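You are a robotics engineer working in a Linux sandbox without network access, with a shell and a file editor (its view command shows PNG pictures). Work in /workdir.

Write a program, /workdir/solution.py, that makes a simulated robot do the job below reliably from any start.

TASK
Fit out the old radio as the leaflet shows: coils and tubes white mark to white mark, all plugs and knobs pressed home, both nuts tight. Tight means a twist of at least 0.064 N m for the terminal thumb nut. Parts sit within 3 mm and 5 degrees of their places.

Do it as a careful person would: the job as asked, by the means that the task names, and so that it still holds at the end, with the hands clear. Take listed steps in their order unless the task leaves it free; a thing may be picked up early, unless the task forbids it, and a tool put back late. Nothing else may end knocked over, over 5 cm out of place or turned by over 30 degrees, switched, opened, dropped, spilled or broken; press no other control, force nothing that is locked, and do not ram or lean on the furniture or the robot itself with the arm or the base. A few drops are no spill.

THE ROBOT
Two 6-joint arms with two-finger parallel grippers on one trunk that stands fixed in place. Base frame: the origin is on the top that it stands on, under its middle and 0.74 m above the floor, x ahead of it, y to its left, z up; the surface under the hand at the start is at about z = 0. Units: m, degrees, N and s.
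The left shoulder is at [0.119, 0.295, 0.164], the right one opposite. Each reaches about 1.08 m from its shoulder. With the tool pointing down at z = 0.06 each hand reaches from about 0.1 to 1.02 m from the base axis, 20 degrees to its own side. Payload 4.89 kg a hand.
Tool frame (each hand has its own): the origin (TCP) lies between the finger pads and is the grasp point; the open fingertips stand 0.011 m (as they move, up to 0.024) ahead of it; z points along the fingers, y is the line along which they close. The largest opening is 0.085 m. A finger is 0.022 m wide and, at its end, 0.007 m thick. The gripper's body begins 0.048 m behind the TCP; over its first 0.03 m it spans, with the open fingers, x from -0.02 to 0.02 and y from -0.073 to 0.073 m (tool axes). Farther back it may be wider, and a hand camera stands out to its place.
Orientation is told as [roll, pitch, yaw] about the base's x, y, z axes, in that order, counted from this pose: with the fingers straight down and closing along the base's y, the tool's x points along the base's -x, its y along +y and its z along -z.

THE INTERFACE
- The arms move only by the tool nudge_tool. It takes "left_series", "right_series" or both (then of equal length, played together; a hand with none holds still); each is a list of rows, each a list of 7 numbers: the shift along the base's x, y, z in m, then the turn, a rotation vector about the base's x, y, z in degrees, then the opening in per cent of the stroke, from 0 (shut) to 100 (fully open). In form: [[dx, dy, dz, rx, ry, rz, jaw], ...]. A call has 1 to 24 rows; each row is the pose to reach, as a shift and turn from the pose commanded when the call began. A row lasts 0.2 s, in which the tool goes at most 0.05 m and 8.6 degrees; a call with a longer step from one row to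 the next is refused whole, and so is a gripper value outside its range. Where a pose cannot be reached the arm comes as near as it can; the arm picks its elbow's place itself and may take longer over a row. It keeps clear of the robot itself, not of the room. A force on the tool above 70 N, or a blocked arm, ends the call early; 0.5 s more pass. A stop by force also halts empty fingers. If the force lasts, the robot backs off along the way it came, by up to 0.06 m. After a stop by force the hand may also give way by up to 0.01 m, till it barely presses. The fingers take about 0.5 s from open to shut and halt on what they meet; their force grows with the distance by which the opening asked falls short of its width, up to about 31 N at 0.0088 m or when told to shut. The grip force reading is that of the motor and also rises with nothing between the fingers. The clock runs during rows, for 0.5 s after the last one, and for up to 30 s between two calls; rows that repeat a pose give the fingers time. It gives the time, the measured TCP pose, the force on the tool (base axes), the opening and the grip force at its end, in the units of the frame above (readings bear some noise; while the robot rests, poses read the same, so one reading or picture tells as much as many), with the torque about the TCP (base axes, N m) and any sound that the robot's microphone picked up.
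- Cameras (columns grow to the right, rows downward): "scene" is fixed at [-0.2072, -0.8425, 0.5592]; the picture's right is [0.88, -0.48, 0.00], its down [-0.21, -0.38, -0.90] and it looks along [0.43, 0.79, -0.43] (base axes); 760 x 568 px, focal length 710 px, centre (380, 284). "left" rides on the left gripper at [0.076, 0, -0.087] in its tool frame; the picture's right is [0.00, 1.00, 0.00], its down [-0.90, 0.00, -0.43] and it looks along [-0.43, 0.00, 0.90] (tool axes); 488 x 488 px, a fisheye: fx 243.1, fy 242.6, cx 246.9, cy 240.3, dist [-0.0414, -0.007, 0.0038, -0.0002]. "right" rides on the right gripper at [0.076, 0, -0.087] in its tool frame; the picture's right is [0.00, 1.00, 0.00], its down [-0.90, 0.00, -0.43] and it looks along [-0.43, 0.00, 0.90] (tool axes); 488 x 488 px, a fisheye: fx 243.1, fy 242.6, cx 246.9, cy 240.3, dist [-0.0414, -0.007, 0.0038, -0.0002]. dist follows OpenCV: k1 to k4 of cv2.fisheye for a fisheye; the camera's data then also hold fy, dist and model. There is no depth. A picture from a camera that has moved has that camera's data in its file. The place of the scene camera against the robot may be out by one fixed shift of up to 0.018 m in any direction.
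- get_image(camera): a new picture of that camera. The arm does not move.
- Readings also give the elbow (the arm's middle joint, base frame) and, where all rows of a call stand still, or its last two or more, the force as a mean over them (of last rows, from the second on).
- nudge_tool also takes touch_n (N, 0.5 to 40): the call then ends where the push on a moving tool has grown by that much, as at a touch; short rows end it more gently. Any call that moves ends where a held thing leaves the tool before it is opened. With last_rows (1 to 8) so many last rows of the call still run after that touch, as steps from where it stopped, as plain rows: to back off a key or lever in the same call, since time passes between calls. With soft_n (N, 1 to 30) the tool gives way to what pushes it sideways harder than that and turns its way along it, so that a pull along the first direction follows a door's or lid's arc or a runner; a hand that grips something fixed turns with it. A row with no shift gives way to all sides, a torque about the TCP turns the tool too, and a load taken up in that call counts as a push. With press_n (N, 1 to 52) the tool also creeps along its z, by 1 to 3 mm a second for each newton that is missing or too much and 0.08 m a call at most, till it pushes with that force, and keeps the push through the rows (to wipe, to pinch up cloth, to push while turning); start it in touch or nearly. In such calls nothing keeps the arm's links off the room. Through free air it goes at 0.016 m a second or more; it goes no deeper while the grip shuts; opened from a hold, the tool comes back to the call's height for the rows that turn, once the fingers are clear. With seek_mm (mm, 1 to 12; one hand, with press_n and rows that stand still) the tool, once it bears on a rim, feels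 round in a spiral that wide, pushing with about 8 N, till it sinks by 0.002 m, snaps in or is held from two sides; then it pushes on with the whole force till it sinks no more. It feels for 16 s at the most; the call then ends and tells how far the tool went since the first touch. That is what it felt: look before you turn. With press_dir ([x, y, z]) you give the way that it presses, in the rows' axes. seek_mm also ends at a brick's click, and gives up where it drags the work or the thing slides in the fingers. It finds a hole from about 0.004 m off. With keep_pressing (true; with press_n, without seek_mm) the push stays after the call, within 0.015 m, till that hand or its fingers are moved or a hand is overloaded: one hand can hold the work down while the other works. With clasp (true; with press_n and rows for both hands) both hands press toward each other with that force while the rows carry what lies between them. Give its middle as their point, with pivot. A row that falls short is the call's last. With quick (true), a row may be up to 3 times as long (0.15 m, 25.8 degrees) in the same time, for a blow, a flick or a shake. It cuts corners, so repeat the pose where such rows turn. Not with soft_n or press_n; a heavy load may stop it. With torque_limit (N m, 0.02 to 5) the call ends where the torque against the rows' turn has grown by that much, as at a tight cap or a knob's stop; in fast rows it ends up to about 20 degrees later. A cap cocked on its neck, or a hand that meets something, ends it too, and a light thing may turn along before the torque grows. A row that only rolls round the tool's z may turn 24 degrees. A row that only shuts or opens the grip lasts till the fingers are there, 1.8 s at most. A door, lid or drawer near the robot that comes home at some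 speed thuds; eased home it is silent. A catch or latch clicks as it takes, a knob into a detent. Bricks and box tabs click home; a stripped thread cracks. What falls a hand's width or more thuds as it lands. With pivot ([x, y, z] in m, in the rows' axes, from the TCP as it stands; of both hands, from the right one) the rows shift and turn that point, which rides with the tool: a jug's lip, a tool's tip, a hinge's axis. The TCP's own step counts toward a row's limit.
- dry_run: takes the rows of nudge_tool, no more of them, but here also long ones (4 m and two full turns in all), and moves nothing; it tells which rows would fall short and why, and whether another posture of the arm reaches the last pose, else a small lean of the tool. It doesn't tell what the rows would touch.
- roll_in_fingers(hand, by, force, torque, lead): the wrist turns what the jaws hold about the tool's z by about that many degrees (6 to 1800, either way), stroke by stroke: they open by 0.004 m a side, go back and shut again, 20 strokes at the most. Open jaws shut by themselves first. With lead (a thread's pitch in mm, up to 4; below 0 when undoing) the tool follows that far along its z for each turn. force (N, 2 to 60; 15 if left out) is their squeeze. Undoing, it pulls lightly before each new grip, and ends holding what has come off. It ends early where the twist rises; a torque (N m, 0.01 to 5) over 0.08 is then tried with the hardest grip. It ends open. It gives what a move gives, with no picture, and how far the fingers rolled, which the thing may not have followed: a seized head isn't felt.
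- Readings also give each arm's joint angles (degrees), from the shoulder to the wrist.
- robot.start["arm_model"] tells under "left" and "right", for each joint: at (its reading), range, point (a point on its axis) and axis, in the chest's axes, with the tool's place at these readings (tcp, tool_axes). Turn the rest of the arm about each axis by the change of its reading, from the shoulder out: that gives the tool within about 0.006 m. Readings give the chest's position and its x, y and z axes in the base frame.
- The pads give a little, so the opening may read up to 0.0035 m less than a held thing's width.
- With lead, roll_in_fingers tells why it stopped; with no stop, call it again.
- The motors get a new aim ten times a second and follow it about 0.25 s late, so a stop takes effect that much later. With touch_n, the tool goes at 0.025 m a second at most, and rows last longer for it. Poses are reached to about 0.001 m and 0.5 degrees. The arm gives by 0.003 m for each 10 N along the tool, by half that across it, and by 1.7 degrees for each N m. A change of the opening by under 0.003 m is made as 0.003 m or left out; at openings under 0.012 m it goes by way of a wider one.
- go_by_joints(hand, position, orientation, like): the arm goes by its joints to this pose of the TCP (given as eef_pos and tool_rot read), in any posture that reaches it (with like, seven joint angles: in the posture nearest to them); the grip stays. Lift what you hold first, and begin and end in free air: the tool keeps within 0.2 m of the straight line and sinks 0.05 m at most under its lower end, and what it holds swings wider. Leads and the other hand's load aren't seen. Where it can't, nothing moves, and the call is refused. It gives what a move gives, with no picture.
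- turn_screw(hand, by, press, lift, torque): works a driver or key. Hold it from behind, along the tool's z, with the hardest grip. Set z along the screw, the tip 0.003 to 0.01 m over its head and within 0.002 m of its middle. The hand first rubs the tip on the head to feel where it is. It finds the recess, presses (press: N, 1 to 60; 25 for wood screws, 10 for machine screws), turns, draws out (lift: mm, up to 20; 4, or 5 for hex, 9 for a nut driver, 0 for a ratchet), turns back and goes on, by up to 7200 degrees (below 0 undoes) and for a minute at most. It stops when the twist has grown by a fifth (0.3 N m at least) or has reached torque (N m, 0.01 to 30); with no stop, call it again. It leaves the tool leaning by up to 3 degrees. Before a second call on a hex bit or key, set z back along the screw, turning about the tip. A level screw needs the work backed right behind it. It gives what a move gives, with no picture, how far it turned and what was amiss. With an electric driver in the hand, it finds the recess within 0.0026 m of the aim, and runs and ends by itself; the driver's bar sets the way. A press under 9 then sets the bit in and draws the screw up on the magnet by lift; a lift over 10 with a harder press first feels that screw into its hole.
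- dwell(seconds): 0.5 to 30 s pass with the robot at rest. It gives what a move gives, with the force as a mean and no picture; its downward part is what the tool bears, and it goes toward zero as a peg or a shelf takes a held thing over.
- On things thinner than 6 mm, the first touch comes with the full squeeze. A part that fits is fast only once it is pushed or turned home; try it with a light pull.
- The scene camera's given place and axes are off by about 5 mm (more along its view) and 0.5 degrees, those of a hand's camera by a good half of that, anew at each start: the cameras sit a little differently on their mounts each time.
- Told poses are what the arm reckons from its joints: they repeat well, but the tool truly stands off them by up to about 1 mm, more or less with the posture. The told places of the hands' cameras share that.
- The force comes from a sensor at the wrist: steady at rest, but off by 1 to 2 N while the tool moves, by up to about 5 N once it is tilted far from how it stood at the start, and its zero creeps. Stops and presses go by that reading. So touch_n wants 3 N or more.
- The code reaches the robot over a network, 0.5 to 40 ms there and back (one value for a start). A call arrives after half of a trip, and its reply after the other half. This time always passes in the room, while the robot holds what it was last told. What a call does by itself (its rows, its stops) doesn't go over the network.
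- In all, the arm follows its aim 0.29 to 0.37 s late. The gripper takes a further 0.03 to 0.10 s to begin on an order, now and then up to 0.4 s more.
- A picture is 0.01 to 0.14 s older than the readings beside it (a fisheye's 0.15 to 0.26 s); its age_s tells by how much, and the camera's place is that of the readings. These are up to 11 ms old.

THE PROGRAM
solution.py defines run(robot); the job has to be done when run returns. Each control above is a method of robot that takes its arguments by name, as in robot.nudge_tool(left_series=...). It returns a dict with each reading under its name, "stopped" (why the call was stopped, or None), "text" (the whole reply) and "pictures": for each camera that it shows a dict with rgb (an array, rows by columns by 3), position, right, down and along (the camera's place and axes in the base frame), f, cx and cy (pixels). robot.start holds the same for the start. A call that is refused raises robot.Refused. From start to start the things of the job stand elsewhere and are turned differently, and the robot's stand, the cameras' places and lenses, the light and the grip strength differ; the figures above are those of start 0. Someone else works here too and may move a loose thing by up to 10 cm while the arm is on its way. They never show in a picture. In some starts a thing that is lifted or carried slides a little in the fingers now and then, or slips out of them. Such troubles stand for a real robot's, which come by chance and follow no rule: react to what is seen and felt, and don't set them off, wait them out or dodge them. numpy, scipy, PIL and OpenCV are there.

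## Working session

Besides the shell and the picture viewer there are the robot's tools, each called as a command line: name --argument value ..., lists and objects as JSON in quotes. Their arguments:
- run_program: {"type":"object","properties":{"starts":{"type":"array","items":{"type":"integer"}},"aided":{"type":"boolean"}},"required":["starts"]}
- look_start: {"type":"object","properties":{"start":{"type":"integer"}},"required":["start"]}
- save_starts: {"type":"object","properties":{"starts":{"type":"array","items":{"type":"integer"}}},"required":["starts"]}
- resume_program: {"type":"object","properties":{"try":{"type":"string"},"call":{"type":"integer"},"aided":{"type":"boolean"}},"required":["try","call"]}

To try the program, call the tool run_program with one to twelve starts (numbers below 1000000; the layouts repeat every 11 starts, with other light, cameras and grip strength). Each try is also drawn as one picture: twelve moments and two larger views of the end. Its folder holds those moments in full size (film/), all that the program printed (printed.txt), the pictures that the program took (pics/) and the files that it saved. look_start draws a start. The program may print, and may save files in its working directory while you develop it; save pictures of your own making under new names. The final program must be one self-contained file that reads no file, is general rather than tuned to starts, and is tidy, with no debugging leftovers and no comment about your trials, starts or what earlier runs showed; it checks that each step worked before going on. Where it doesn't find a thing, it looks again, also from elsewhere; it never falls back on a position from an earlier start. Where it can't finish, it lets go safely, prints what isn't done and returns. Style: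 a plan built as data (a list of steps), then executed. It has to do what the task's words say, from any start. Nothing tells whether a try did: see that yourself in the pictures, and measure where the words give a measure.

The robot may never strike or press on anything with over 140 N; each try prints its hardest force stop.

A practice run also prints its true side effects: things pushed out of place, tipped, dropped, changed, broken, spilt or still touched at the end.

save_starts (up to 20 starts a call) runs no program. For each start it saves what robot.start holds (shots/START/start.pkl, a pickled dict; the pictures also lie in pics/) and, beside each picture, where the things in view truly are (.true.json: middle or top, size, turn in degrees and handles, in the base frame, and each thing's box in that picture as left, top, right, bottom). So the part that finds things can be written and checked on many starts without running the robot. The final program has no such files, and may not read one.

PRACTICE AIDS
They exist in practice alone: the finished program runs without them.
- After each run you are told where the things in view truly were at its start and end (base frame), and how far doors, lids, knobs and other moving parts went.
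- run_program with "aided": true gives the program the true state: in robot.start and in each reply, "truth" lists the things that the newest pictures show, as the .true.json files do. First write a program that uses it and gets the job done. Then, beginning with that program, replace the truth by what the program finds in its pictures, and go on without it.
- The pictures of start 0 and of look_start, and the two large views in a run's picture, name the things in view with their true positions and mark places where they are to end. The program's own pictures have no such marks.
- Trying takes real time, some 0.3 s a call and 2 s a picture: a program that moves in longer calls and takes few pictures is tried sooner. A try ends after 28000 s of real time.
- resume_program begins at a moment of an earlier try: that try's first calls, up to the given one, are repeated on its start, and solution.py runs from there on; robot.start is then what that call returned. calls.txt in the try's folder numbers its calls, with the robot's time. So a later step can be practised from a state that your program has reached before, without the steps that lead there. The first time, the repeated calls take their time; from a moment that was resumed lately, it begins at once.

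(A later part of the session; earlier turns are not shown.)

```bash
cd /workdir; cat dev/d3_hands.py
```

```text
# ---------------------------------------------------------------------------------------------
# Picking up, handing over and inspecting
# ---------------------------------------------------------------------------------------------

MEETINGS = list(itertools.product((0.2, 0.25), (0.33, 0.29, 0.37), (0, -0.06, 0.06), (45, 32, 58)))
LOOK_ROUND = (-150, -90, -30, 30, 90, 150)  # wrist angles at which a plug is shown to the other hand
SWINGS = (0, 12, -12, 25, -25)  # how a plug that is held by its top may have turned in the fingers
PLUG_LANDINGS, KNOB_LANDINGS = (88, 105, 120, 140), (0, 20, 40, 95, 180)  # tilts for laying a part down
SHOVE = 0.035
PINCH = 0.012  # how far ahead of the TCP the pads bear


@dataclass
class Hold:
    """A part in a hand: its pose in the tool frame, and the name of the method that is to deal with it next."""
    hand: str
    kind: Kind
    grip: np.ndarray
    stage: str


def centred(grip):
    """Where a part ends up when the jaws close on it; its x axis then faces a hand that is beside it."""
    beside = abs(grip[2, 2]) < 0.75
    return frame(grip[:3, 3] * (1, 0, 1), grip[:3, 2] * (1, 0, 1), -Z if beside else X)


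def swung(grip, vector):
    """The pose of a held plug after it has turned about the spot where the fingers pinch it."""
    pinch = pose(apply(grip, Z * ((PINCH * Z - grip[:3, 3]) @ grip[:3, 2])))
    return pinch @ pose(axes=turn(vector)) @ inverse(pinch) @ grip


def viewpoint(kind, place):
    """From where the free hand looks at a plug's pins and base."""
    return backed(place @ side_grip(kind.base * MM), 0.04)


def find_mark(kind, grip, views, carrier):
    """The angle about a plug's axis at which its white mark is, or None.

    Glare runs along the whole base, the mark only along its lower part.
    """
    angles = np.arange(0, 360, 2)
    out = np.stack([np.cos(np.radians(angles)), np.sin(np.radians(angles)), 0 * angles], -1)
    points = out[:, None] * kind.base / 2 * MM + np.array([5, 8, 11, 14, 18.5, 20, 21.5])[:, None] * Z * MM
    score = np.zeros(len(angles))
    for view in views:
        relative = inverse(view.place(carrier)) @ grip
        facing = (out * unit((inverse(relative)[:3, 3] - points[:, 2]) * (1, 1, 0))).sum(-1)
        white = view.sample(view.tone, view.pixels(apply(relative, points))).min(-1)
        contrast = np.clip(white[:, :4].min(1) - white[:, 4:].mean(1), 0, None)
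        score += contrast * np.clip(3 * facing - 0.8, 0, 1)
    score = ndimage.uniform_filter1d(score, 11, mode="wrap")
    best = angles[score.argmax()]
    return float(best) if score.max() > 1 + 1.5 * score[abs(wrap(angles - best)) > 40].max() else None


class Handler:
    """Brings a part from the bench into a grip from above in which its pose is known."""

    def __init__(self, body, scene):
        self.body, self.scene = body, scene
        self.hold, self.lost_at = None, None
        self.suitable, self.failed = HANDS, []

    def note(self, hand, kind, grip, stage):
        self.hold = Hold(hand, kind, grip, stage)
        self.body.load = {hand: kind.balls(grip), other(hand): None}

    def shut(self, hand, width):
        """Close the jaws on something of about that width; if there is nothing, open them again."""
        before = self.body.jaw[hand]
        self.body.grip(hand, 0)
        found = abs(self.body.gap(hand) - width) < 0.0055
        if not found:
            self.body.grip(hand, before)
        return found

    def give_up(self):
        """From now on the part no longer counts as held."""
        self.body.load[self.hold.hand], self.hold = None, None

    def let_go(self, spare=0.01):
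        hand = self.hold.hand
        self.give_up()
        self.body.grip(hand, self.body.gap(hand) + spare)

    def lose(self, part):
        """From now on it is not known where the part is."""
        self.lost_at = part.place
        self.scene.forget(part)

    def notice_loss(self):
        if self.hold and (self.body.gap(self.hold.hand) < 0.008 or self.body.squeeze(self.hold.hand) < 5):
            print(f"The {self.hold.kind.name} has slipped out of the {self.hold.hand} hand.")
            self.lost_at = self.body.tool(self.hold.hand) @ self.hold.grip
            self.let_go(0.02)

    def refit(self, views, sigma, grip=None):
        """The held part's pose in the tool frame as the views show it, and the support for that."""
        hold = self.hold
        start = hold.grip if grip is None else grip
        return fit(hold.kind.shape, start, views, sigma, (9, 6, 4, 3, 2, 1.5), hold.hand)[:2]

    def locate(self, views):
        """The same for a plug that is held from the side, where it can swing between the fingers."""
        hold, sigma, starts = self.hold, [0.005, 0.001, 0.005, 1, 8, 0], []
        first, tool = self.refit(views, sigma), views[0].tools[hold.hand]
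        if first[1] > 0.45:
            return first
        evidence = [Evidence(view, self.scene.mats[view.hand], hold.kind) for view in views]
        shifts = np.mgrid[-9:10:3, :1, -9:10:3].reshape(3, -1).T * MM @ tool[:3, :3].T
        for angle in range(-120, 121, 6):
            place = tool @ swung(hold.grip, Y * angle)
            score = sum(seen.edges(place, shifts) + seen.colour(place, shifts) for seen in evidence) - 10 * norm(shifts)
            starts.append((score.max(), inverse(tool) @ shifted(place, shifts[score.argmax()])))
        starts.sort(key=lambda entry: -entry[0])
        best = max((self.refit(views, sigma, grip) for _, grip in starts[:6]), key=lambda entry: entry[1])
        return best if best[1] > max(0.45, first[1] + 0.12) else first

    def approach(self, grasp):
        """Hover over a part and look at it closely; returns the corrected grasp pose."""
        body, part, hand, tool = self.body, grasp.part, grasp.hand, grasp.tool
        body.jaw[hand] = grasp.width + grasp.spare
        for _ in range(3):
            body.travel(hand, backed(tool, HOVER), [tool])
            before = part.place
            if not self.scene.confirm(part, self.scene.look(hand)):
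                self.lose(part)
                raise Trouble("it is no longer where it was seen")
            tool = part.place @ inverse(before) @ tool
            if body.leeway(hand, [backed(tool, HOVER), tool], body.jaw[hand], [part]) < -0.004:
                raise Trouble("there is no room for the fingers")
            if norm(part.middle - part.kind.middle(before)) < 0.003:
                return tool
        raise Trouble("its place is not clear")

    def choose(self, kind, wanted):
        """A grasp for a part of the kind. One that has fallen comes first, as it may be in the way."""
        if self.lost_at is not None or self.scene.missing([kind]):
            self.scene.search(kind, wanted, self.lost_at)
            self.lost_at = None
        parts = [part for part in self.scene.loose if part.kind is kind]
        for some in ([part for part in parts if part.fallen], parts):
            grasp = best_grasp(self.body, some, self.suitable, self.failed)
            if grasp is not None:
                self.failed.append(grasp)
                return grasp
        if parts:
            self.shove(max(parts, key=lambda part: part.fallen))
        raise Trouble("the fingers cannot get round it" if parts else "it was not found")

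    def shove(self, part):
        """Push a part toward free space with the shut fingertips."""
        body, skin, balls, options = self.body, apply(part.place, part.kind.skin), part.kind.balls(part.place), []
        for angle, depth, yaw, hand in itertools.product(range(0, 360, 30), (0.018, 0.007), (90, -90), HANDS):
            way, level = turn(Z * angle) @ X, max(skin[:, 2].max() - depth, 0.003)
            behind = ((part.middle - skin[skin[:, 2] > level - 0.006]) @ way).max() + 0.01
            start = pointing_down((*(part.middle - behind * way)[:2], level + finger_reach(0)), angle + yaw)
            poses = [backed(start, HOVER), start, shifted(start, SHOVE * way)]
            space = body.room.gap(balls + np.outer((0.5, 1), (*SHOVE * way, 0))[:, None], [part])
            if body.leeway(hand, poses, 0, [part]) > 0.001:
                options.append((space.sum() + depth / 10 - norm(poses[2][:2, 3] - (0.3, 0)) / 10, hand, poses))
        if options:
            _, hand, poses = max(options, key=lambda option: option[0])
            body.jaw[hand] = 0
            body.travel(hand, poses[0], poses[1:])
            if body.feel(hand, poses[1]) < 0.002:
                body.feel(hand, poses[2], 10, 0.015)
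            body.glide(hand, backed(body.aim[hand], HOVER))
        self.lose(part)

    def pick(self, kind, wanted):
        body, grasp = self.body, self.choose(kind, wanted)
        hand, part, tool = grasp.hand, grasp.part, self.approach(grasp)
        body.settle(hand, backed(tool, 0.045))
        if body.feel(hand, tool) < 0.0025 and self.shut(hand, grasp.width):
            self.scene.forget(part)
            stage = "lay_down" if not grasp.direct else "hand_over" if kind.base else "fit"
            self.note(hand, kind, centred(inverse(body.tool(hand)) @ part.place), stage)
            if part.fallen and body.held_down(hand, 15):
                self.let_go(grasp.spare)
        if self.hold is None:
            self.lose(part)
            body.glide(hand, backed(tool, HOVER))
            raise Trouble("the fingers did not get it")
        lifted = max(backed(tool, HOVER), shifted(tool, HOVER * Z),
                     key=lambda end: min(body.leeway(hand, [blend(tool, end, 0.15), end]), 0.003))
        body.glide(hand, lifted, 0.08)

    def landings(self, tilt):
        """The ways to bring the held part down on a free spot at a tilt, best first: its pose and the tool's."""
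        body, kind, grip = self.body, self.hold.kind, self.hold.grip
        fingers, here = hand_balls(body.gap(self.hold.hand)), body.tool(self.hold.hand)
        spots = [(x, y, body.room.gap(np.array([[[x, y, 0.02, 0.055]]]))[0])
                 for x, y in itertools.product(np.arange(0.2, 0.48, 0.03), np.arange(-0.51, 0.5, 0.03))]
        options = []
        for angle, spin in itertools.product(range(0, 360, 45), (0, 180)):
            place = kind.resting(np.zeros(2), angle) if tilt == kind.tilt else kind.tipped(np.zeros(2), angle, tilt)
            tool = spun(place, spin) @ inverse(grip)
            lift = max(0.001 - lowest(fingers, tool), 0)
            if lift < 0.007 and angle_between(tool[:3, 2], -Z) < 66:
                swing = apart(here, tool)[1]
                options += [(norm(here[:2, 3] - (x, y)) + swing / 1000 - 15 * space, shifted(place, (x, y, 0)),
                             shifted(tool, (x, y, lift))) for x, y, space in spots if space > -0.01]
        return [option[1:] for option in sorted(options, key=lambda option: option[0])]

    def lay_down(self):
        """Lay the held part on the mat, as nearly the right way up as the hand can.

        A plug comes in aslant, in case it hangs.
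        """
        body, hand, kind = self.body, self.hold.hand, self.hold.kind
        tilts, regrip = (PLUG_LANDINGS, side_grip(kind.base * MM)) if kind.base else (KNOB_LANDINGS, top_grip(kind))
        for tilt, place, tool in ((tilt, *landing) for tilt in tilts for landing in self.landings(tilt)):
            coming = 0.09 * (Z + place[:3, 2] * (1, 1, 0)) if kind.base else HOVER * Z
            way = [shifted(tool, coming), shifted(tool, 0.022 * Z), tool]
            again = kind.resting(kind.middle(place), heading(place[:3, 2])) @ regrip
            if (body.leeway(hand, way) > 0.009 and body.leeway(hand, [tool, shifted(tool, HOVER * Z)], STROKE) > 0.009
                    and max(body.leeway(h, [backed(again, HOVER), again], 0.055) for h in self.suitable) > 0.009):
                break
        else:
            raise Trouble("there is no free spot to lay it down")
        body.travel(hand, way[0], way[1:])
        if not body.slide(hand, way[1], 0.025, touch_n=18):
            body.feel(hand, shifted(tool, -0.002 * Z), 12 if kind.base else 5, 0.015)
        self.let_go(0.016)
        if tilt == kind.tilt and apart(body.tool(hand), tool)[0] < 0.02:
            self.scene.add(Part(kind, place))
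        else:
            self.lost_at = place
        body.glide(hand, shifted(body.aim[hand], HOVER * Z))

    def meeting(self, kind, top_hand, base_grip=None):
        """A pose for a plug between the hands: one comes from its top, the other from its +x side."""
        body, base_hand = self.body, other(top_hand)
        for height, x, y, rise in MEETINGS:
            axis = turn(X * rise) @ Y * (1, 1 if top_hand == "left" else -1, 1)
            place = frame((x, y, height), axis, Z)
            top, looking = place @ top_grip(kind), viewpoint(kind, place)
            giving = looking if base_grip is None else place @ inverse(base_grip)
            ways = [(top_hand, [backed(top, 0.09), top]), (base_hand, [giving, backed(giving, 0.04)]),
                    (base_hand, [looking, backed(looking, 0.05)])]
            if all(body.leeway(hand, poses, STROKE) > 0.006 for hand, poses in ways):
                return place
        raise Trouble("the hands find no place to meet")

    def hand_over(self):
        """The other hand takes the plug by its top."""
        body, scene, hold = self.body, self.scene, self.hold
        giver, taker, kind = hold.hand, other(hold.hand), hold.kind
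        place = self.meeting(kind, taker, hold.grip)
        body.travel(giver, place @ inverse(hold.grip))
        body.jaw[taker] = kind.width * MM + 0.022
        body.travel(taker, backed(place @ top_grip(kind), 0.09), alone=False)
        grip, support = self.locate([scene.look(giver), scene.look(taker)])
        self.note(giver, kind, grip if support > 0.45 else hold.grip, "lay_down")
        if support < 0.25 or apart(grip, hold.grip)[1] > 30:
            raise Trouble("it does not lie in the fingers as it should")
        place = body.tool(giver) @ grip
        tool = place @ top_grip(kind)
        body.glide(taker, backed(tool, 0.06))
        if body.feel(taker, tool, 7) > 0.004 or not self.shut(taker, kind.width * MM):
            body.glide(taker, backed(tool, 0.09))
            raise Trouble("the other hand missed it")
        self.note(taker, kind, centred(inverse(body.tool(taker)) @ place), "inspect")
        body.grip(giver, 0.058)
        body.glide(giver, backed(body.aim[giver], 0.04))

    def present(self):
        """Hold the plug in front of the free hand's camera."""
        body, hand, kind = self.body, self.hold.hand, self.hold.kind
        place = frame(*(body.tool(hand) @ self.hold.grip)[:3, [3, 2]].T, Z)
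        if place[2, 2] > 0.9 or body.leeway(other(hand), [viewpoint(kind, place)], STROKE) < 0:
            place = self.meeting(kind, hand)
            body.travel(hand, place @ top_grip(kind))
        body.jaw[other(hand)] = STROKE
        body.travel(other(hand), viewpoint(kind, place), alone=False)

    def show(self, wrists):
        """The free hand's views of the plug at some angles of the wrist that holds it."""
        views = []
        for wrist in wrists:
            self.body.face(self.hold.hand, wrist)
            views.append(self.scene.look(other(self.hold.hand)))
        return views

    def inspect(self):
        """Turn the plug before the free hand's camera to find its pose and its white mark.

        If it slides meanwhile, only the last two views count.
        """
        body, hold = self.body, self.hold
        hand, kind, fits = hold.hand, hold.kind, []

        def fitted(shape, start, views):
            sigma, slack = [0.003] * 3 + [4, 4, 5], [0.0015] * 3 + [0.1] * 3
            return fit(shape, start, views, sigma, (8, 5, 3, 2, 1.5, 1.5), hand, slack)[:2]

        self.present()
        views = self.show(LOOK_ROUND)
        for angle in SWINGS:
            fits.append(fitted(kind.shape, swung(hold.grip, Y * angle), views))
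            if fits[-1][1] > 0.5:
                break
        grip = max(fits, key=lambda entry: entry[1])[0]
        angle = find_mark(kind, grip, views, hand)
        if angle is None:
            raise Trouble("its white mark was not found")
        grip = spun(grip, angle)
        eye = heading((inverse(grip) @ views[-1].place(hand))[:3, 3])
        views += self.show(sorted((wrap(body.wrist_after(hand, aside - eye)) for aside in (-38, 38)), reverse=True))
        body.glide(other(hand), backed(body.aim[other(hand)], 0.05))
        whole, latest = (fitted(keyed(kind.shape), grip, some) for some in (views, views[-2:]))
        grip, support = latest if norm(kind.tip(latest[0]) - kind.tip(whole[0])) > 0.0013 else whole
        if support < 0.3:
            raise Trouble("its pose in the fingers is not clear")
        self.note(hand, kind, grip, "fit")

    def hand_back(self):
        """The free hand takes the plug by its base again, turned so that the next grip will differ."""
        body, hold = self.body, self.hold
        giver, taker, kind = hold.hand, other(hold.hand), hold.kind
        self.present()
        facing = heading(body.tool(giver)[:3, :3].T @ body.tool(taker)[:3, 2])
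        body.face(giver, body.wrist_after(giver, facing + 60))
        place = frame(*(body.tool(giver) @ hold.grip)[:3, [3, 2]].T, Z)
        tool = place @ side_grip(kind.base * MM)
        body.grip(taker, 0.055)
        if body.feel(taker, tool, 7) > 0.004 or not self.shut(taker, kind.base * MM):
            body.glide(taker, backed(tool, 0.06))
            raise Trouble("the other hand missed it")
        self.note(taker, kind, centred(inverse(body.tool(taker)) @ place), "hand_over")
        body.grip(giver, 0.058)
        body.glide(giver, backed(body.aim[giver], 0.09))
```

```bash
cd /workdir; sed -n "1,60p" runs/024_start70/log.txt | cut -c1-200 | grep -v judge; echo ...; sed -n "684,884p" runs/024_start70/log.txt | cut -c1-200 | grep -v judge
```

```text
===== green coil in socket 1 wall 0
1 survey.look.rest l t=0.8 [437.2, 477.3, 272.3] [-0.1, 0.1, 0.0] F [-0.3, -0.2, 0.1] g 85.2 0.0    
2 survey.look IMG left
3 survey.look.rest r t=1.7 [559.2, -38.7, 310.1] [0.1, -0.1, 0.0] F [-0.1, 0.0, -0.2] g 85.2 0.0    
4 survey.look IMG right
6 survey.watch.travel.drive l t=3.3 [496.2, 380.6, 285.4] [0.1, 0.2, 0.0] F [-0.3, 0.6, 0.4] g 85.2 0.0    
7 survey.watch.look.rest l t=4.1 [496.2, 380.5, 285.4] [0.0, 0.1, 0.0] F [-0.4, 0.6, 0.0] g 85.2 0.0    
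8 survey.watch.look IMG left
10 survey.watch.travel.drive l t=6.1 [315.8, 359.8, 285.4] [0.0, 0.0, 0.0] F [0.5, 0.6, 0.4] g 85.2 0.0    
11 survey.watch.look.rest l t=6.9 [316.1, 359.8, 285.5] [0.0, 0.1, 0.0] F [0.2, 0.7, 0.5] g 85.2 0.0    
12 survey.watch.look IMG left
14 survey.watch.travel.drive l t=9.2 [215.6, 149.7, 285.2] [0.2, 0.0, 0.0] F [0.1, 0.5, 0.0] g 85.2 0.1    
15 survey.watch.look.rest l t=10.0 [215.7, 150.0, 285.2] [0.0, 0.1, 0.0] F [0.0, 0.3, 0.1] g 85.2 0.0    
16 survey.watch.look IMG left
18 survey.watch.travel.make_way.drive r t=11.9 [520.9, -202.4, 346.6] [-0.1, 0.0, -15.2] F [-0.1, 0.3, -0.1] g 85.2 0.1    
20 survey.watch.travel.drive l t=14.2 [455.6, 100.0, 284.6] [0.1, 0.2, -0.1] F [0.0, 0.5, 0.5] g 85.2 0.1    
21 survey.watch.look.rest l t=14.9 [455.5, 100.0, 284.8] [0.0, 0.1, 0.0] F [0.2, 0.2, 0.7] g 85.2 0.0    
22 survey.watch.look IMG left
24 survey.watch.travel.drive r t=17.0 [495.8, -379.7, 285.2] [0.0, 0.0, -0.1] F [-0.3, 0.2, 0.4] g 85.2 0.0    
25 survey.watch.look.rest r t=17.8 [495.9, -379.5, 285.1] [-0.1, 0.1, -0.1] F [0.2, 0.4, 0.1] g 85.2 0.0    
26 survey.watch.look IMG right
28 survey.watch.travel.drive r t=19.8 [315.8, -360.1, 284.7] [-0.1, -0.1, -0.1] F [0.1, 0.0, 0.6] g 85.2 0.0    
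29 survey.watch.look.rest r t=20.6 [316.1, -360.1, 284.7] [-0.1, 0.1, -0.1] F [0.3, 0.2, 0.5] g 85.2 0.1    
30 survey.watch.look IMG right
32 survey.watch.travel.drive r t=22.9 [215.6, -150.0, 285.2] [-0.1, 0.0, -0.1] F [0.0, 0.2, -0.2] g 85.2 0.1    
33 survey.watch.look.rest r t=23.7 [215.8, -150.1, 285.2] [0.0, 0.1, -0.1] F [-0.5, -0.3, -0.1] g 85.2 0.0    
34 survey.watch.look IMG right
36 survey.watch.travel.make_way.drive l t=25.6 [520.8, 203.0, 346.9] [0.1, 0.2, 13.5] F [0.0, 0.1, 0.3] g 85.2 0.1    
38 survey.watch.travel.drive r t=27.8 [456.4, -99.7, 284.2] [-0.1, 0.2, -0.1] F [-0.7, -0.2, 0.4] g 85.2 0.1    
39 survey.watch.look.rest r t=28.6 [456.2, -99.7, 284.4] [0.0, 0.1, -0.1] F [-1.0, 0.1, 0.2] g 85.2 0.0    
40 survey.watch.look IMG right
42 survey.calibrate.travel.drive r t=38.6 [402.1, 48.7, 139.9] [-0.3, -0.2, -90.0] F [-0.2, 0.2, 0.4] g 85.2 0.1    
43 survey.calibrate.look.rest r t=39.5 [402.2, 48.6, 139.9] [-0.3, -0.1, -89.9] F [-0.2, 0.5, 0.3] g 85.2 0.0    
44 survey.calibrate.look IMG right
45 survey.calibrate.spin r t=41.1 [402.1, 48.6, 139.8] [0.0, 0.1, 0.1] F [-0.2, 0.1, 0.3] g 85.2 0.1    
46 survey.calibrate.look.rest r t=41.9 [402.1, 48.6, 139.8] [0.0, 0.1, 0.0] F [-0.3, 0.0, 0.2] g 85.2 0.1    
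47 survey.calibrate.look IMG right
48 survey.calibrate.spin r t=43.5 [402.1, 48.5, 139.6] [0.0, 0.1, 90.0] F [-0.2, 0.0, 0.1] g 85.2 0.1    
49 survey.calibrate.look.rest r t=44.3 [402.1, 48.5, 139.6] [0.0, 0.1, 89.8] F [-0.3, 0.0, 0.1] g 85.2 0.1    
50 survey.calibrate.look IMG right
   fit survey.calibrate.hunt_radio sup 0.72 d [1.7, -0.1, 3.3] [-0.1, -0.2, -0.4] cam 
   fit survey.calibrate.hunt_radio sup 0.27 d [-1.8, -0.3, 3.2] [-0.0, -0.1, -0.3] cam 
   fit survey.calibrate.hunt_radio sup 0.73 d [-6.3, 0.2, 3.3] [-0.1, -0.2, -0.4] cam 
   fit survey.calibrate.hunt_radio sup 0.23 d [2.3, -3.0, 3.2] [-0.0, -0.0, 1.2] cam 
   fit survey.calibrate.hunt_radio sup 0.18 d [0.2, -1.1, -6.9] [-0.0, -0.0, 1.8] cam 
   fit survey.calibrate.hunt_radio sup 0.22 d [-1.7, -3.4, -6.3] [0.0, 0.0, 0.6] cam 
   fit survey.calibrate.hunt_radio sup 0.20 d [1.5, -2.1, 0.2] [-0.0, 0.0, 0.8] cam 
   fit survey.calibrate.hunt_radio sup 0.17 d [-2.2, 0.2, -8.2] [-0.0, -0.0, -0.0] cam 
   fit survey.calibrate.hunt_radio sup 0.18 d [-3.3, 0.2, -6.4] [-0.0, -0.0, 0.1] cam 
   fit survey.calibrate.hunt_radio sup 0.71 d [-1.4, -0.9, 3.5] [0.1, -0.1, -0.3] cam 
   fit survey.calibrate.hunt_radio sup 0.71 d [6.6, -1.2, 3.5] [0.1, -0.1, -0.3] cam 
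   fit survey.calibrate.hunt_radio sup 0.29 d [2.1, -0.7, 3.5] [0.0, -0.0, -0.3] cam 
   fit survey.calibrate.hunt_radio sup 0.20 d [-1.4, 0.4, 2.6] [-0.0, -0.0, -0.2] cam 
   fit survey.calibrate.hunt_radio sup 0.20 d [4.8, -1.2, -0.1] [0.0, 0.0, -0.2] cam 
   fit survey.calibrate.hunt_radio sup 0.17 d [0.7, -0.5, -1.2] [-0.0, -0.0, -0.4] cam 
   fit survey.calibrate.hunt_radio sup 0.59 d [-1.0, 6.9, 3.4] [0.1, -0.1, -0.2] cam 
   fit survey.calibrate.hunt_radio sup 0.17 d [1.5, -1.3, -3.6] [0.0, -0.0, -1.3] cam 
   fit survey.calibrate.hunt_radio sup 0.19 d [-0.5, -6.1, -7.2] [0.0, 0.0, 0.2] cam 
   fit survey.calibrate.hunt_radio sup 0.70 d [-0.8, -4.0, 3.2] [-0.0, 0.1, -0.4] cam 
   fit survey.calibrate.hunt_radio sup 0.25 d [4.6, -0.9, -6.3] [0.0, 0.0, -1.0] cam 
...
538 fetch.pick.glide r t=627.5 [377.4, 258.6, 92.4] [-0.3, -2.4, 166.8] F [-0.5, 0.1, -0.3] g 41.6 0.1    
!! amplifier tube in socket 6: the fingers did not get it
540 fetch.pick.choose.search.examine.watch.travel.make_way.drive r t=630.4 [274.0, 41.6, 346.7] [0.1, 0.2, 163.2] F [-0.4, 0.1, 0.2] g 41.6 0.1    
542 fetch.pick.choose.search.examine.watch.travel.drive l t=632.6 [471.0, 310.2, 110.1] [0.2, -0.1, 0.0] F [0.9, -0.2, 1.3] g 84.8 0.1    
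543 fetch.pick.choose.search.examine.watch.look.rest l t=633.4 [471.1, 310.3, 110.2] [0.2, 0.0, 0.1] F [0.6, -0.1, 0.9] g 84.8 0.0    
544 fetch.pick.choose.search.examine.watch.look IMG left
546 fetch.pick.choose.search.examine.watch.travel.drive l t=635.0 [387.8, 262.5, 110.6] [0.3, -0.1, 0.1] F [0.7, 0.1, 0.7] g 84.8 0.1    
547 fetch.pick.choose.search.examine.watch.look.rest l t=635.8 [388.0, 262.7, 110.5] [0.2, 0.0, 0.1] F [0.8, 0.2, 0.8] g 84.8 0.0    
548 fetch.pick.choose.search.examine.watch.look IMG left
550 fetch.pick.choose.search.examine.watch.travel.drive l t=637.5 [470.9, 214.5, 109.7] [0.3, 0.1, 0.1] F [0.1, -0.1, 0.9] g 84.8 0.0    
551 fetch.pick.choose.search.examine.watch.look.rest l t=638.3 [470.6, 214.8, 109.9] [0.2, 0.0, 0.1] F [0.1, 0.2, 0.9] g 84.8 0.1    
552 fetch.pick.choose.search.examine.watch.look IMG left
   fit fetch.pick.choose.search.examine.fit_resting sup 0.51 d [-0.5, 0.0, 0.1] [0.0, 2.3, 0.0] cam 
   fit fetch.pick.choose.search.examine.fit_resting sup 0.49 d [0.1, 0.0, -0.2] [-0.2, 0.6, -0.0] cam 
   grasp amplifier tube right INDIRECT at [367.4, 262.2, 17.2] tilt 3 w 33.7 spare 0.008
554 fetch.pick.approach.approach.travel.make_way.drive l t=645.1 [567.5, 372.8, 347.3] [-0.1, -0.1, 20.0] F [0.3, 0.0, 1.0] g 84.8 0.0    
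556 fetch.pick.approach.approach.travel.drive r t=650.5 [376.0, 254.7, 99.2] [0.2, 2.7, -11.2] F [-0.3, 0.0, 0.0] g 41.6 0.2    
557 fetch.pick.approach.approach.travel.drive r t=651.3 [377.5, 257.6, 92.7] [0.1, 2.8, -14.9] F [-0.8, 0.0, 0.5] g 41.6 0.0    
558 fetch.pick.approach.approach.look.rest r t=652.1 [377.6, 257.5, 92.8] [0.2, 2.8, -14.9] F [-0.7, 0.0, 0.6] g 41.6 0.0    
559 fetch.pick.approach.approach.look IMG right
   fit fetch.pick.approach.approach.confirm.fit_resting sup 0.44 d [0.1, 2.5, 0.1] [2.6, 0.2, 0.0] cam 
560 fetch.pick.settle.glide r t=653.0 [376.8, 258.8, 80.9] [0.2, 3.2, -12.4] F [-0.5, 0.0, 0.1] g 41.6 0.0    
561 fetch.pick.settle.glide r t=653.8 [378.5, 259.7, 76.4] [0.1, 2.7, -12.4] F [-0.7, -0.1, -0.2] g 41.6 0.0    
562 fetch.pick.settle.glide r t=654.6 [376.9, 260.4, 73.2] [0.1, 2.7, -12.4] F [-0.5, 0.1, 0.3] g 41.6 0.0    
563 fetch.pick.feel r t=657.1 [375.1, 262.1, 38.6] [0.1, 2.7, -12.9] F [-0.7, 2.5, -0.4] g 41.2 0.1 {'touch_n': 6} STOP stopped in row 10 (right hand): the force on the tool changed by as much as was 
564 fetch.pick.glide r t=658.3 [378.5, 258.9, 92.6] [0.2, 3.2, -12.4] F [-0.4, 0.1, -0.4] g 41.6 0.1    
!! amplifier tube in socket 6: the fingers did not get it
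566 fetch.pick.choose.search.examine.watch.travel.make_way.drive r t=661.1 [273.6, 42.0, 347.8] [0.2, 0.3, -15.7] F [-0.3, 0.0, 0.1] g 41.6 0.0    
568 fetch.pick.choose.search.examine.watch.travel.drive l t=663.4 [470.3, 309.6, 110.2] [0.0, -0.1, 0.2] F [0.5, -0.1, 1.4] g 84.8 0.1    
569 fetch.pick.choose.search.examine.watch.look.rest l t=664.2 [470.6, 309.9, 110.1] [0.0, -0.1, 0.3] F [0.3, -0.1, 1.0] g 84.8 0.2    
570 fetch.pick.choose.search.examine.watch.look IMG left
572 fetch.pick.choose.search.examine.watch.travel.drive l t=665.8 [388.0, 261.8, 109.7] [0.1, -0.1, 0.3] F [0.1, -0.1, 1.1] g 84.8 0.1    
573 fetch.pick.choose.search.examine.watch.look.rest l t=666.6 [388.3, 262.0, 109.7] [0.0, -0.1, 0.3] F [0.2, -0.2, 0.9] g 84.8 0.0    
574 fetch.pick.choose.search.examine.watch.look IMG left
576 fetch.pick.choose.search.examine.watch.travel.drive l t=668.2 [470.6, 213.7, 110.0] [0.1, 0.0, 0.2] F [-0.2, -0.3, 0.6] g 84.8 0.2    
577 fetch.pick.choose.search.examine.watch.look.rest l t=669.1 [470.4, 213.9, 110.0] [0.0, -0.1, 0.3] F [0.0, -0.2, 0.8] g 84.8 0.0    
578 fetch.pick.choose.search.examine.watch.look IMG left
   fit fetch.pick.choose.search.examine.fit_resting sup 0.52 d [-2.3, -0.0, 0.0] [-0.0, 3.2, -0.0] cam 
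   fit fetch.pick.choose.search.examine.fit_resting sup 0.49 d [-0.4, 0.4, -0.1] [0.7, -0.5, 0.0] cam 
   grasp amplifier tube left INDIRECT at [366.5, 260.8, 18.4] tilt 16 w 23.3 spare 0.016
580 fetch.pick.approach.approach.travel.make_way.drive r t=675.2 [419.7, -59.0, 347.4] [-0.1, 0.5, -35.2] F [-0.8, 0.2, 0.2] g 41.6 0.1    
582 fetch.pick.approach.approach.travel.drive l t=677.0 [323.8, 248.3, 100.7] [14.8, 4.4, -12.4] F [0.3, 0.0, 0.4] g 39.6 0.0    
583 fetch.pick.approach.approach.look.rest l t=677.8 [324.2, 248.1, 100.7] [14.8, 4.5, -12.3] F [0.4, 0.1, 0.7] g 39.6 0.1    
584 fetch.pick.approach.approach.look IMG left
   fit fetch.pick.approach.approach.confirm.fit_resting sup 0.56 d [0.1, -1.4, 1.7] [-0.3, 0.1, 0.0] cam 
585 fetch.pick.settle.glide l t=678.6 [322.2, 251.2, 90.1] [14.8, 4.5, -12.8] F [0.4, -0.1, 0.7] g 39.6 0.1    
586 fetch.pick.settle.glide l t=679.5 [321.3, 252.4, 85.9] [14.9, 5.0, -12.8] F [0.2, -0.4, 0.6] g 39.6 0.1    
587 fetch.pick.settle.glide l t=680.2 [321.7, 253.2, 81.4] [14.9, 5.0, -12.8] F [-0.1, -0.1, 1.2] g 39.6 0.1    
588 fetch.pick.feel l t=682.9 [320.6, 266.1, 38.0] [15.3, 5.0, -13.3] F [-0.5, 0.5, 1.2] g 39.6 0.1 {'touch_n': 6}   
589 fetch.pick.shut.grip.rest l t=684.3 [320.6, 266.1, 38.1] [15.4, 5.0, -13.3] F [-0.2, 0.4, 1.3] g 26.0 44.4    
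   hold left amplifier tube lay_down [-91.3, 0.0, 16.0] axis [1.0, -0.0, 0.001] x -0.0
590 fetch.pick.glide l t=685.9 [321.0, 265.8, 103.3] [15.3, 5.0, -13.3] F [0.2, -0.6, -0.1] g 26.0 44.8    
592 lay_down.travel.drive l t=688.5 [65.1, 180.1, 123.6] [0.4, 2.0, -0.4] F [0.4, 0.2, 0.3] g 25.6 44.6    
593 lay_down l t=693.7 [154.4, 179.8, 56.2] [0.4, 2.0, -0.4] F [-0.4, 0.6, 0.2] g 25.6 44.7 {'touch_n': 18}   
594 lay_down.feel l t=696.1 [154.3, 179.2, 34.4] [0.4, 1.8, -0.4] F [-3.2, 0.7, 9.7] g 25.6 44.7 {'touch_n': 12}   
595 lay_down.let_go.grip.rest l t=697.9 [154.3, 179.3, 34.5] [0.4, 1.8, -0.4] F [0.0, -0.3, 1.2] g 41.6 0.1    
596 lay_down.glide l t=699.3 [154.5, 180.1, 97.2] [0.3, 2.0, -0.4] F [0.1, 0.1, 0.0] g 41.6 0.2    
   grasp amplifier tube left direct at [200.0, 180.0, 16.7] tilt 2 w 30.2 spare 0.016
598 fetch.pick.approach.approach.travel.drive l t=701.0 [239.0, 180.0, 91.2] [0.3, 2.2, -0.4] F [-0.4, 0.2, 0.6] g 46.8 0.1    
599 fetch.pick.approach.approach.look.rest l t=701.8 [239.1, 180.0, 91.1] [0.4, 2.1, -0.4] F [-0.6, 0.1, 0.8] g 46.8 0.1    
600 fetch.pick.approach.approach.look IMG left
   fit fetch.pick.approach.approach.confirm.fit_resting sup 0.16 d [-0.0, 0.9, 0.9] [3.8, -0.0, -0.0] cam 
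!! amplifier tube in socket 6: it is no longer where it was seen
602 fetch.pick.choose.search.examine.watch.travel.drive l t=703.4 [303.4, 227.8, 109.6] [0.0, 0.2, -0.5] F [-0.2, 0.7, 0.5] g 85.2 0.0    
603 fetch.pick.choose.search.examine.watch.look.rest l t=704.2 [303.2, 227.7, 109.6] [0.1, 0.2, -0.5] F [-0.2, 0.3, 0.7] g 85.2 0.1    
604 fetch.pick.choose.search.examine.watch.look IMG left
606 fetch.pick.choose.search.examine.watch.travel.drive l t=705.9 [221.2, 180.0, 109.2] [0.2, 0.1, -0.5] F [0.7, -0.1, 0.3] g 85.2 0.0    
607 fetch.pick.choose.search.examine.watch.look.rest l t=706.7 [221.4, 180.1, 109.3] [0.1, 0.2, -0.5] F [0.9, 0.1, 0.4] g 85.2 0.0    
608 fetch.pick.choose.search.examine.watch.look IMG left
610 fetch.pick.choose.search.examine.watch.travel.drive l t=708.3 [303.5, 132.5, 109.2] [0.2, 0.3, -0.5] F [0.4, 0.5, 1.2] g 85.2 0.2    
611 fetch.pick.choose.search.examine.watch.look.rest l t=709.1 [303.7, 132.4, 109.2] [0.2, 0.2, -0.5] F [0.0, 0.5, 1.3] g 85.2 0.0    
612 fetch.pick.choose.search.examine.watch.look IMG left
   fit fetch.pick.choose.search.examine.fit_resting sup 0.49 d [0.0, 0.0, 0.1] [0.0, 1.7, 0.0] cam 
   fit fetch.pick.choose.search.examine.fit_resting sup 0.48 d [0.2, -0.0, -0.1] [0.0, 0.6, -0.0] cam 
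   grasp amplifier tube left direct at [209.0, 175.6, 17.4] tilt 3 w 30.2 spare 0.016
614 fetch.pick.approach.approach.travel.drive l t=717.5 [250.4, 173.8, 93.9] [-0.1, -2.4, -177.8] F [-0.3, -0.4, 0.7] g 46.4 0.0    
615 fetch.pick.approach.approach.travel.drive l t=718.4 [248.6, 174.5, 90.8] [0.3, -2.6, 178.5] F [0.1, 0.4, 0.5] g 46.4 0.0    
616 fetch.pick.approach.approach.look.rest l t=719.1 [248.7, 174.5, 91.1] [0.3, -2.6, 178.6] F [-0.6, 0.4, 0.8] g 46.4 0.1    
617 fetch.pick.approach.approach.look IMG left
   fit fetch.pick.approach.approach.confirm.fit_resting sup 0.48 d [-0.0, 0.3, 0.4] [0.8, 0.0, 0.0] cam 
618 fetch.pick.settle.glide l t=720.0 [247.7, 174.9, 78.7] [0.3, -2.7, 179.4] F [0.2, -0.1, 1.0] g 46.4 0.1    
619 fetch.pick.settle.glide l t=720.8 [247.6, 174.6, 75.8] [-0.2, -2.5, 179.5] F [0.3, -0.3, 1.3] g 46.4 0.1    
620 fetch.pick.settle.glide l t=721.6 [248.2, 175.5, 72.0] [-0.2, -2.5, 179.5] F [-0.6, 0.1, 0.9] g 46.4 0.0    
621 fetch.pick.feel l t=724.2 [245.3, 175.2, 26.6] [-0.2, -2.5, 179.9] F [-0.1, -0.1, 1.4] g 46.4 0.1 {'touch_n': 6}   
622 fetch.pick.shut.grip.rest l t=725.8 [245.4, 175.2, 26.7] [-0.2, -2.6, 180.0] F [-0.4, -0.4, 1.3] g 30.8 45.4    
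   hold left amplifier tube hand_over [9.1, 0.0, 11.0] axis [-1.0, -0.0, 0.001] x -180.0
623 fetch.pick.glide l t=727.4 [248.0, 175.6, 91.7] [-0.2, -2.5, 180.0] F [-0.3, -0.1, 0.2] g 30.8 44.7    
625 hand_over.travel.drive l t=731.0 [330.5, 2.0, 214.2] [-0.2, -44.8, -89.9] F [0.7, 0.3, 0.9] g 30.8 44.9    
627 hand_over.travel.drive r t=735.7 [330.3, -110.2, 310.0] [-0.4, -44.8, 90.5] F [2.5, 1.0, -1.3] g 57.6 0.0    
628 hand_over.look.rest l t=736.5 [330.4, 2.1, 214.0] [-0.1, -44.7, -90.0] F [1.3, -0.2, 1.1] g 30.8 45.1    
629 hand_over.look IMG left
630 hand_over.look.rest r t=737.3 [330.3, -110.3, 309.7] [-0.3, -44.8, 90.3] F [2.6, 0.9, -1.1] g 57.6 0.0    
631 hand_over.look IMG right
   fit hand_over.locate.refit sup 0.49 d [-0.2, -0.0, 0.8] [-0.2, -0.5, -0.0] cam 
   hold left amplifier tube lay_down [8.3, 0.0, 11.2] axis [-1.0, -0.004, 0.009] x -179.9
632 hand_over.glide r t=738.4 [330.0, -90.1, 287.6] [0.0, -45.6, 89.8] F [2.1, 0.9, -1.5] g 57.6 0.1    
633 hand_over.feel r t=741.4 [330.2, -48.1, 245.8] [0.0, -45.7, 89.8] F [2.5, 0.2, -1.0] g 57.6 0.0 {'touch_n': 7}   
634 hand_over.shut.grip.rest r t=742.8 [330.3, -48.3, 246.0] [-0.1, -45.6, 89.8] F [3.4, -0.6, -1.2] g 35.6 44.9    
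   hold right amplifier tube inspect [-1.2, 0.0, 66.6] axis [0.004, -0.0, -1.0] x 0.0
635 hand_over.grip.rest l t=744.2 [330.3, 2.0, 214.2] [-0.2, -44.7, -90.0] F [0.9, 0.3, 1.0] g 58.0 0.0    
636 hand_over.glide l t=745.2 [330.3, 29.4, 242.3] [-0.1, -44.9, -89.9] F [1.1, -0.2, 1.5] g 58.0 0.1    
638 inspect.present.travel.drive l t=746.4 [330.8, 30.8, 242.9] [-0.2, -44.0, -89.9] F [0.9, -0.6, 1.2] g 84.8 0.2    
639 inspect.show.face.spin r t=747.8 [330.5, -46.9, 245.9] [-45.1, -7.7, 171.9] F [2.3, 0.6, -1.5] g 35.6 45.2    
640 inspect.show.look.rest l t=748.6 [331.3, 30.7, 243.3] [-0.2, -44.0, -89.9] F [0.9, 0.0, 1.6] g 84.8 0.1    
641 inspect.show.look IMG left
642 inspect.show.face.spin r t=750.0 [330.2, -47.5, 245.6] [-18.4, -42.5, 115.9] F [1.8, 0.8, -1.6] g 35.6 44.9    
643 inspect.show.look.rest l t=750.8 [331.3, 30.7, 243.3] [-0.2, -44.0, -89.9] F [1.0, 0.2, 1.4] g 84.8 0.1    
644 inspect.show.look IMG left
645 inspect.show.face.spin r t=752.2 [330.3, -47.6, 245.9] [34.4, -32.2, 37.8] F [2.1, 1.4, -1.4] g 35.6 45.0    
646 inspect.show.look.rest l t=753.0 [331.3, 30.7, 243.3] [-0.2, -44.0, -89.9] F [1.2, 0.0, 1.4] g 84.8 0.1    
647 inspect.show.look IMG left
648 inspect.show.face.spin r t=754.3 [330.4, -47.6, 245.8] [45.5, 8.5, -8.2] F [2.1, 0.8, -1.6] g 35.6 44.4    
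649 inspect.show.look.rest l t=755.1 [331.3, 30.7, 243.3] [-0.2, -44.0, -89.9] F [0.9, 0.5, 1.6] g 84.8 0.0    
650 inspect.show.look IMG left
651 inspect.show.face.spin r t=756.5 [330.3, -47.6, 246.2] [17.5, 43.4, -65.5] F [2.3, 1.1, -1.7] g 35.6 45.1    
652 inspect.show.look.rest l t=757.3 [331.3, 30.7, 243.3] [-0.2, -44.0, -89.9] F [1.1, 0.3, 1.6] g 84.8 0.1    
653 inspect.show.look IMG left
654 inspect.show.face.spin r t=758.6 [330.3, -47.6, 245.6] [-34.5, 32.4, -142.8] F [2.4, 1.1, -1.6] g 35.6 44.9    
655 inspect.show.look.rest l t=759.4 [331.3, 30.7, 243.3] [-0.2, -44.0, -89.9] F [1.2, 0.3, 1.8] g 84.8 0.1    
656 inspect.show.look IMG left
   fit inspect.fitted sup 0.59 d [-0.4, 0.1, 0.6] [0.2, 0.1, 0.0] cam [0.13, 0.83, -2.13, -0.01, -0.01, 0.03]
657 inspect.show.face.spin r t=762.5 [330.4, -47.0, 246.1] [-3.6, -45.6, 95.0] F [2.5, 1.6, -1.6] g 35.6 44.4    
658 inspect.show.look.rest l t=763.3 [331.3, 30.7, 243.3] [-0.2, -44.0, -89.9] F [0.9, 0.1, 1.8] g 84.8 0.0    
659 inspect.show.look IMG left
660 inspect.show.face.spin r t=764.7 [331.0, -47.1, 245.5] [-45.4, -7.2, 172.5] F [2.1, 0.6, -1.3] g 35.6 44.5    
661 inspect.show.look.rest l t=765.5 [331.3, 30.7, 243.3] [-0.2, -44.0, -89.9] F [1.1, 0.2, 1.4] g 84.8 0.1    
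662 inspect.show.look IMG left
663 inspect.glide l t=766.7 [331.2, 65.5, 279.3] [-0.2, -44.1, -89.9] F [1.1, -0.3, 1.1] g 85.2 0.1    
   fit inspect.<genexpr>.fitted sup 0.60 d [0.1, -0.0, -0.1] [0.1, -0.0, 0.1] cam [0.11, 0.84, -1.8, -0.01, -0.01, 0.03]
   fit inspect.<genexpr>.fitted sup 0.63 d [0.1, 0.1, -0.5] [0.5, -0.1, -0.0] cam [0.05, 0.58, -0.93, -0.01, -0.0, 0.0]
   hold right amplifier tube fit [-1.7, -0.2, 66.1] axis [0.006, 0.003, -1.0] x -138.2
665 fit.travel.make_way.drive l t=769.7 [419.1, 347.0, 389.3] [0.0, 0.0, -65.5] F [0.1, 0.4, 1.6] g 85.2 0.1    
667 fit.travel.drive r t=774.9 [345.5, 185.1, 162.0] [0.2, 0.3, 44.5] F [-0.3, -0.3, 0.7] g 35.6 44.5    
668 fit.look.rest r t=775.8 [345.5, 184.9, 162.3] [0.2, 0.3, 44.0] F [-0.2, -0.3, 0.3] g 35.6 45.3    
669 fit.look IMG right
   fit fit.refit_radio sup 0.66 d [-0.6, 1.3, -0.2] [0.0, -0.0, -0.4] cam 
   fit fit.check_grip.refit sup 0.51 d [-1.1, -0.6, 1.4] [0.6, -0.3, -0.0] cam 
670 fit.settle.glide r t=776.9 [346.1, 185.3, 135.4] [0.2, 0.3, 44.0] F [-0.3, -0.2, 0.0] g 35.6 45.4    
671 fit.settle.glide r t=777.7 [344.9, 185.5, 131.0] [0.2, 0.3, 43.5] F [-0.4, -0.2, -0.2] g 35.6 44.8    
672 fit.settle.glide r t=778.5 [345.0, 185.7, 126.4] [0.2, 0.3, 43.5] F [-0.4, 0.1, 0.6] g 35.6 45.0    
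   home tool [345.2, 185.8, 106.9]
673 fit.push.feel r t=780.4 [345.2, 185.9, 120.3] [0.2, 0.2, 43.5] F [-0.4, 0.9, 0.5] g 35.6 44.4 {'touch_n': 5} STOP stopped in row 7 (right hand): the force on the tool changed by as much as was ask
674 fit.push.sink.press.rest r t=783.4 [345.6, 186.6, 108.6] [-0.2, 0.3, 44.4] F [-1.8, -2.2, 27.4] g 35.6 44.2 {'press_n': 28.0, 'press_dir': [0, 0, -1], 'soft_n': 2}  snap 
675 fit.push.sink.press r t=784.2 [345.2, 185.8, 108.6] [0.0, 0.6, 44.5] F [0.4, 3.9, 3.5] g 35.6 44.6    
676 fit.push.withdraw.grip.rest r t=786.0 [345.1, 185.7, 108.6] [0.0, 0.6, 44.6] F [-0.6, -0.4, 0.8] g 44.4 0.1    
677 fit.push.withdraw.glide r t=787.4 [344.3, 184.9, 170.8] [-0.2, 1.0, 44.6] F [-0.2, -0.6, 0.4] g 44.4 0.0    
===== tuning dial on shaft 1 wall 1381
```

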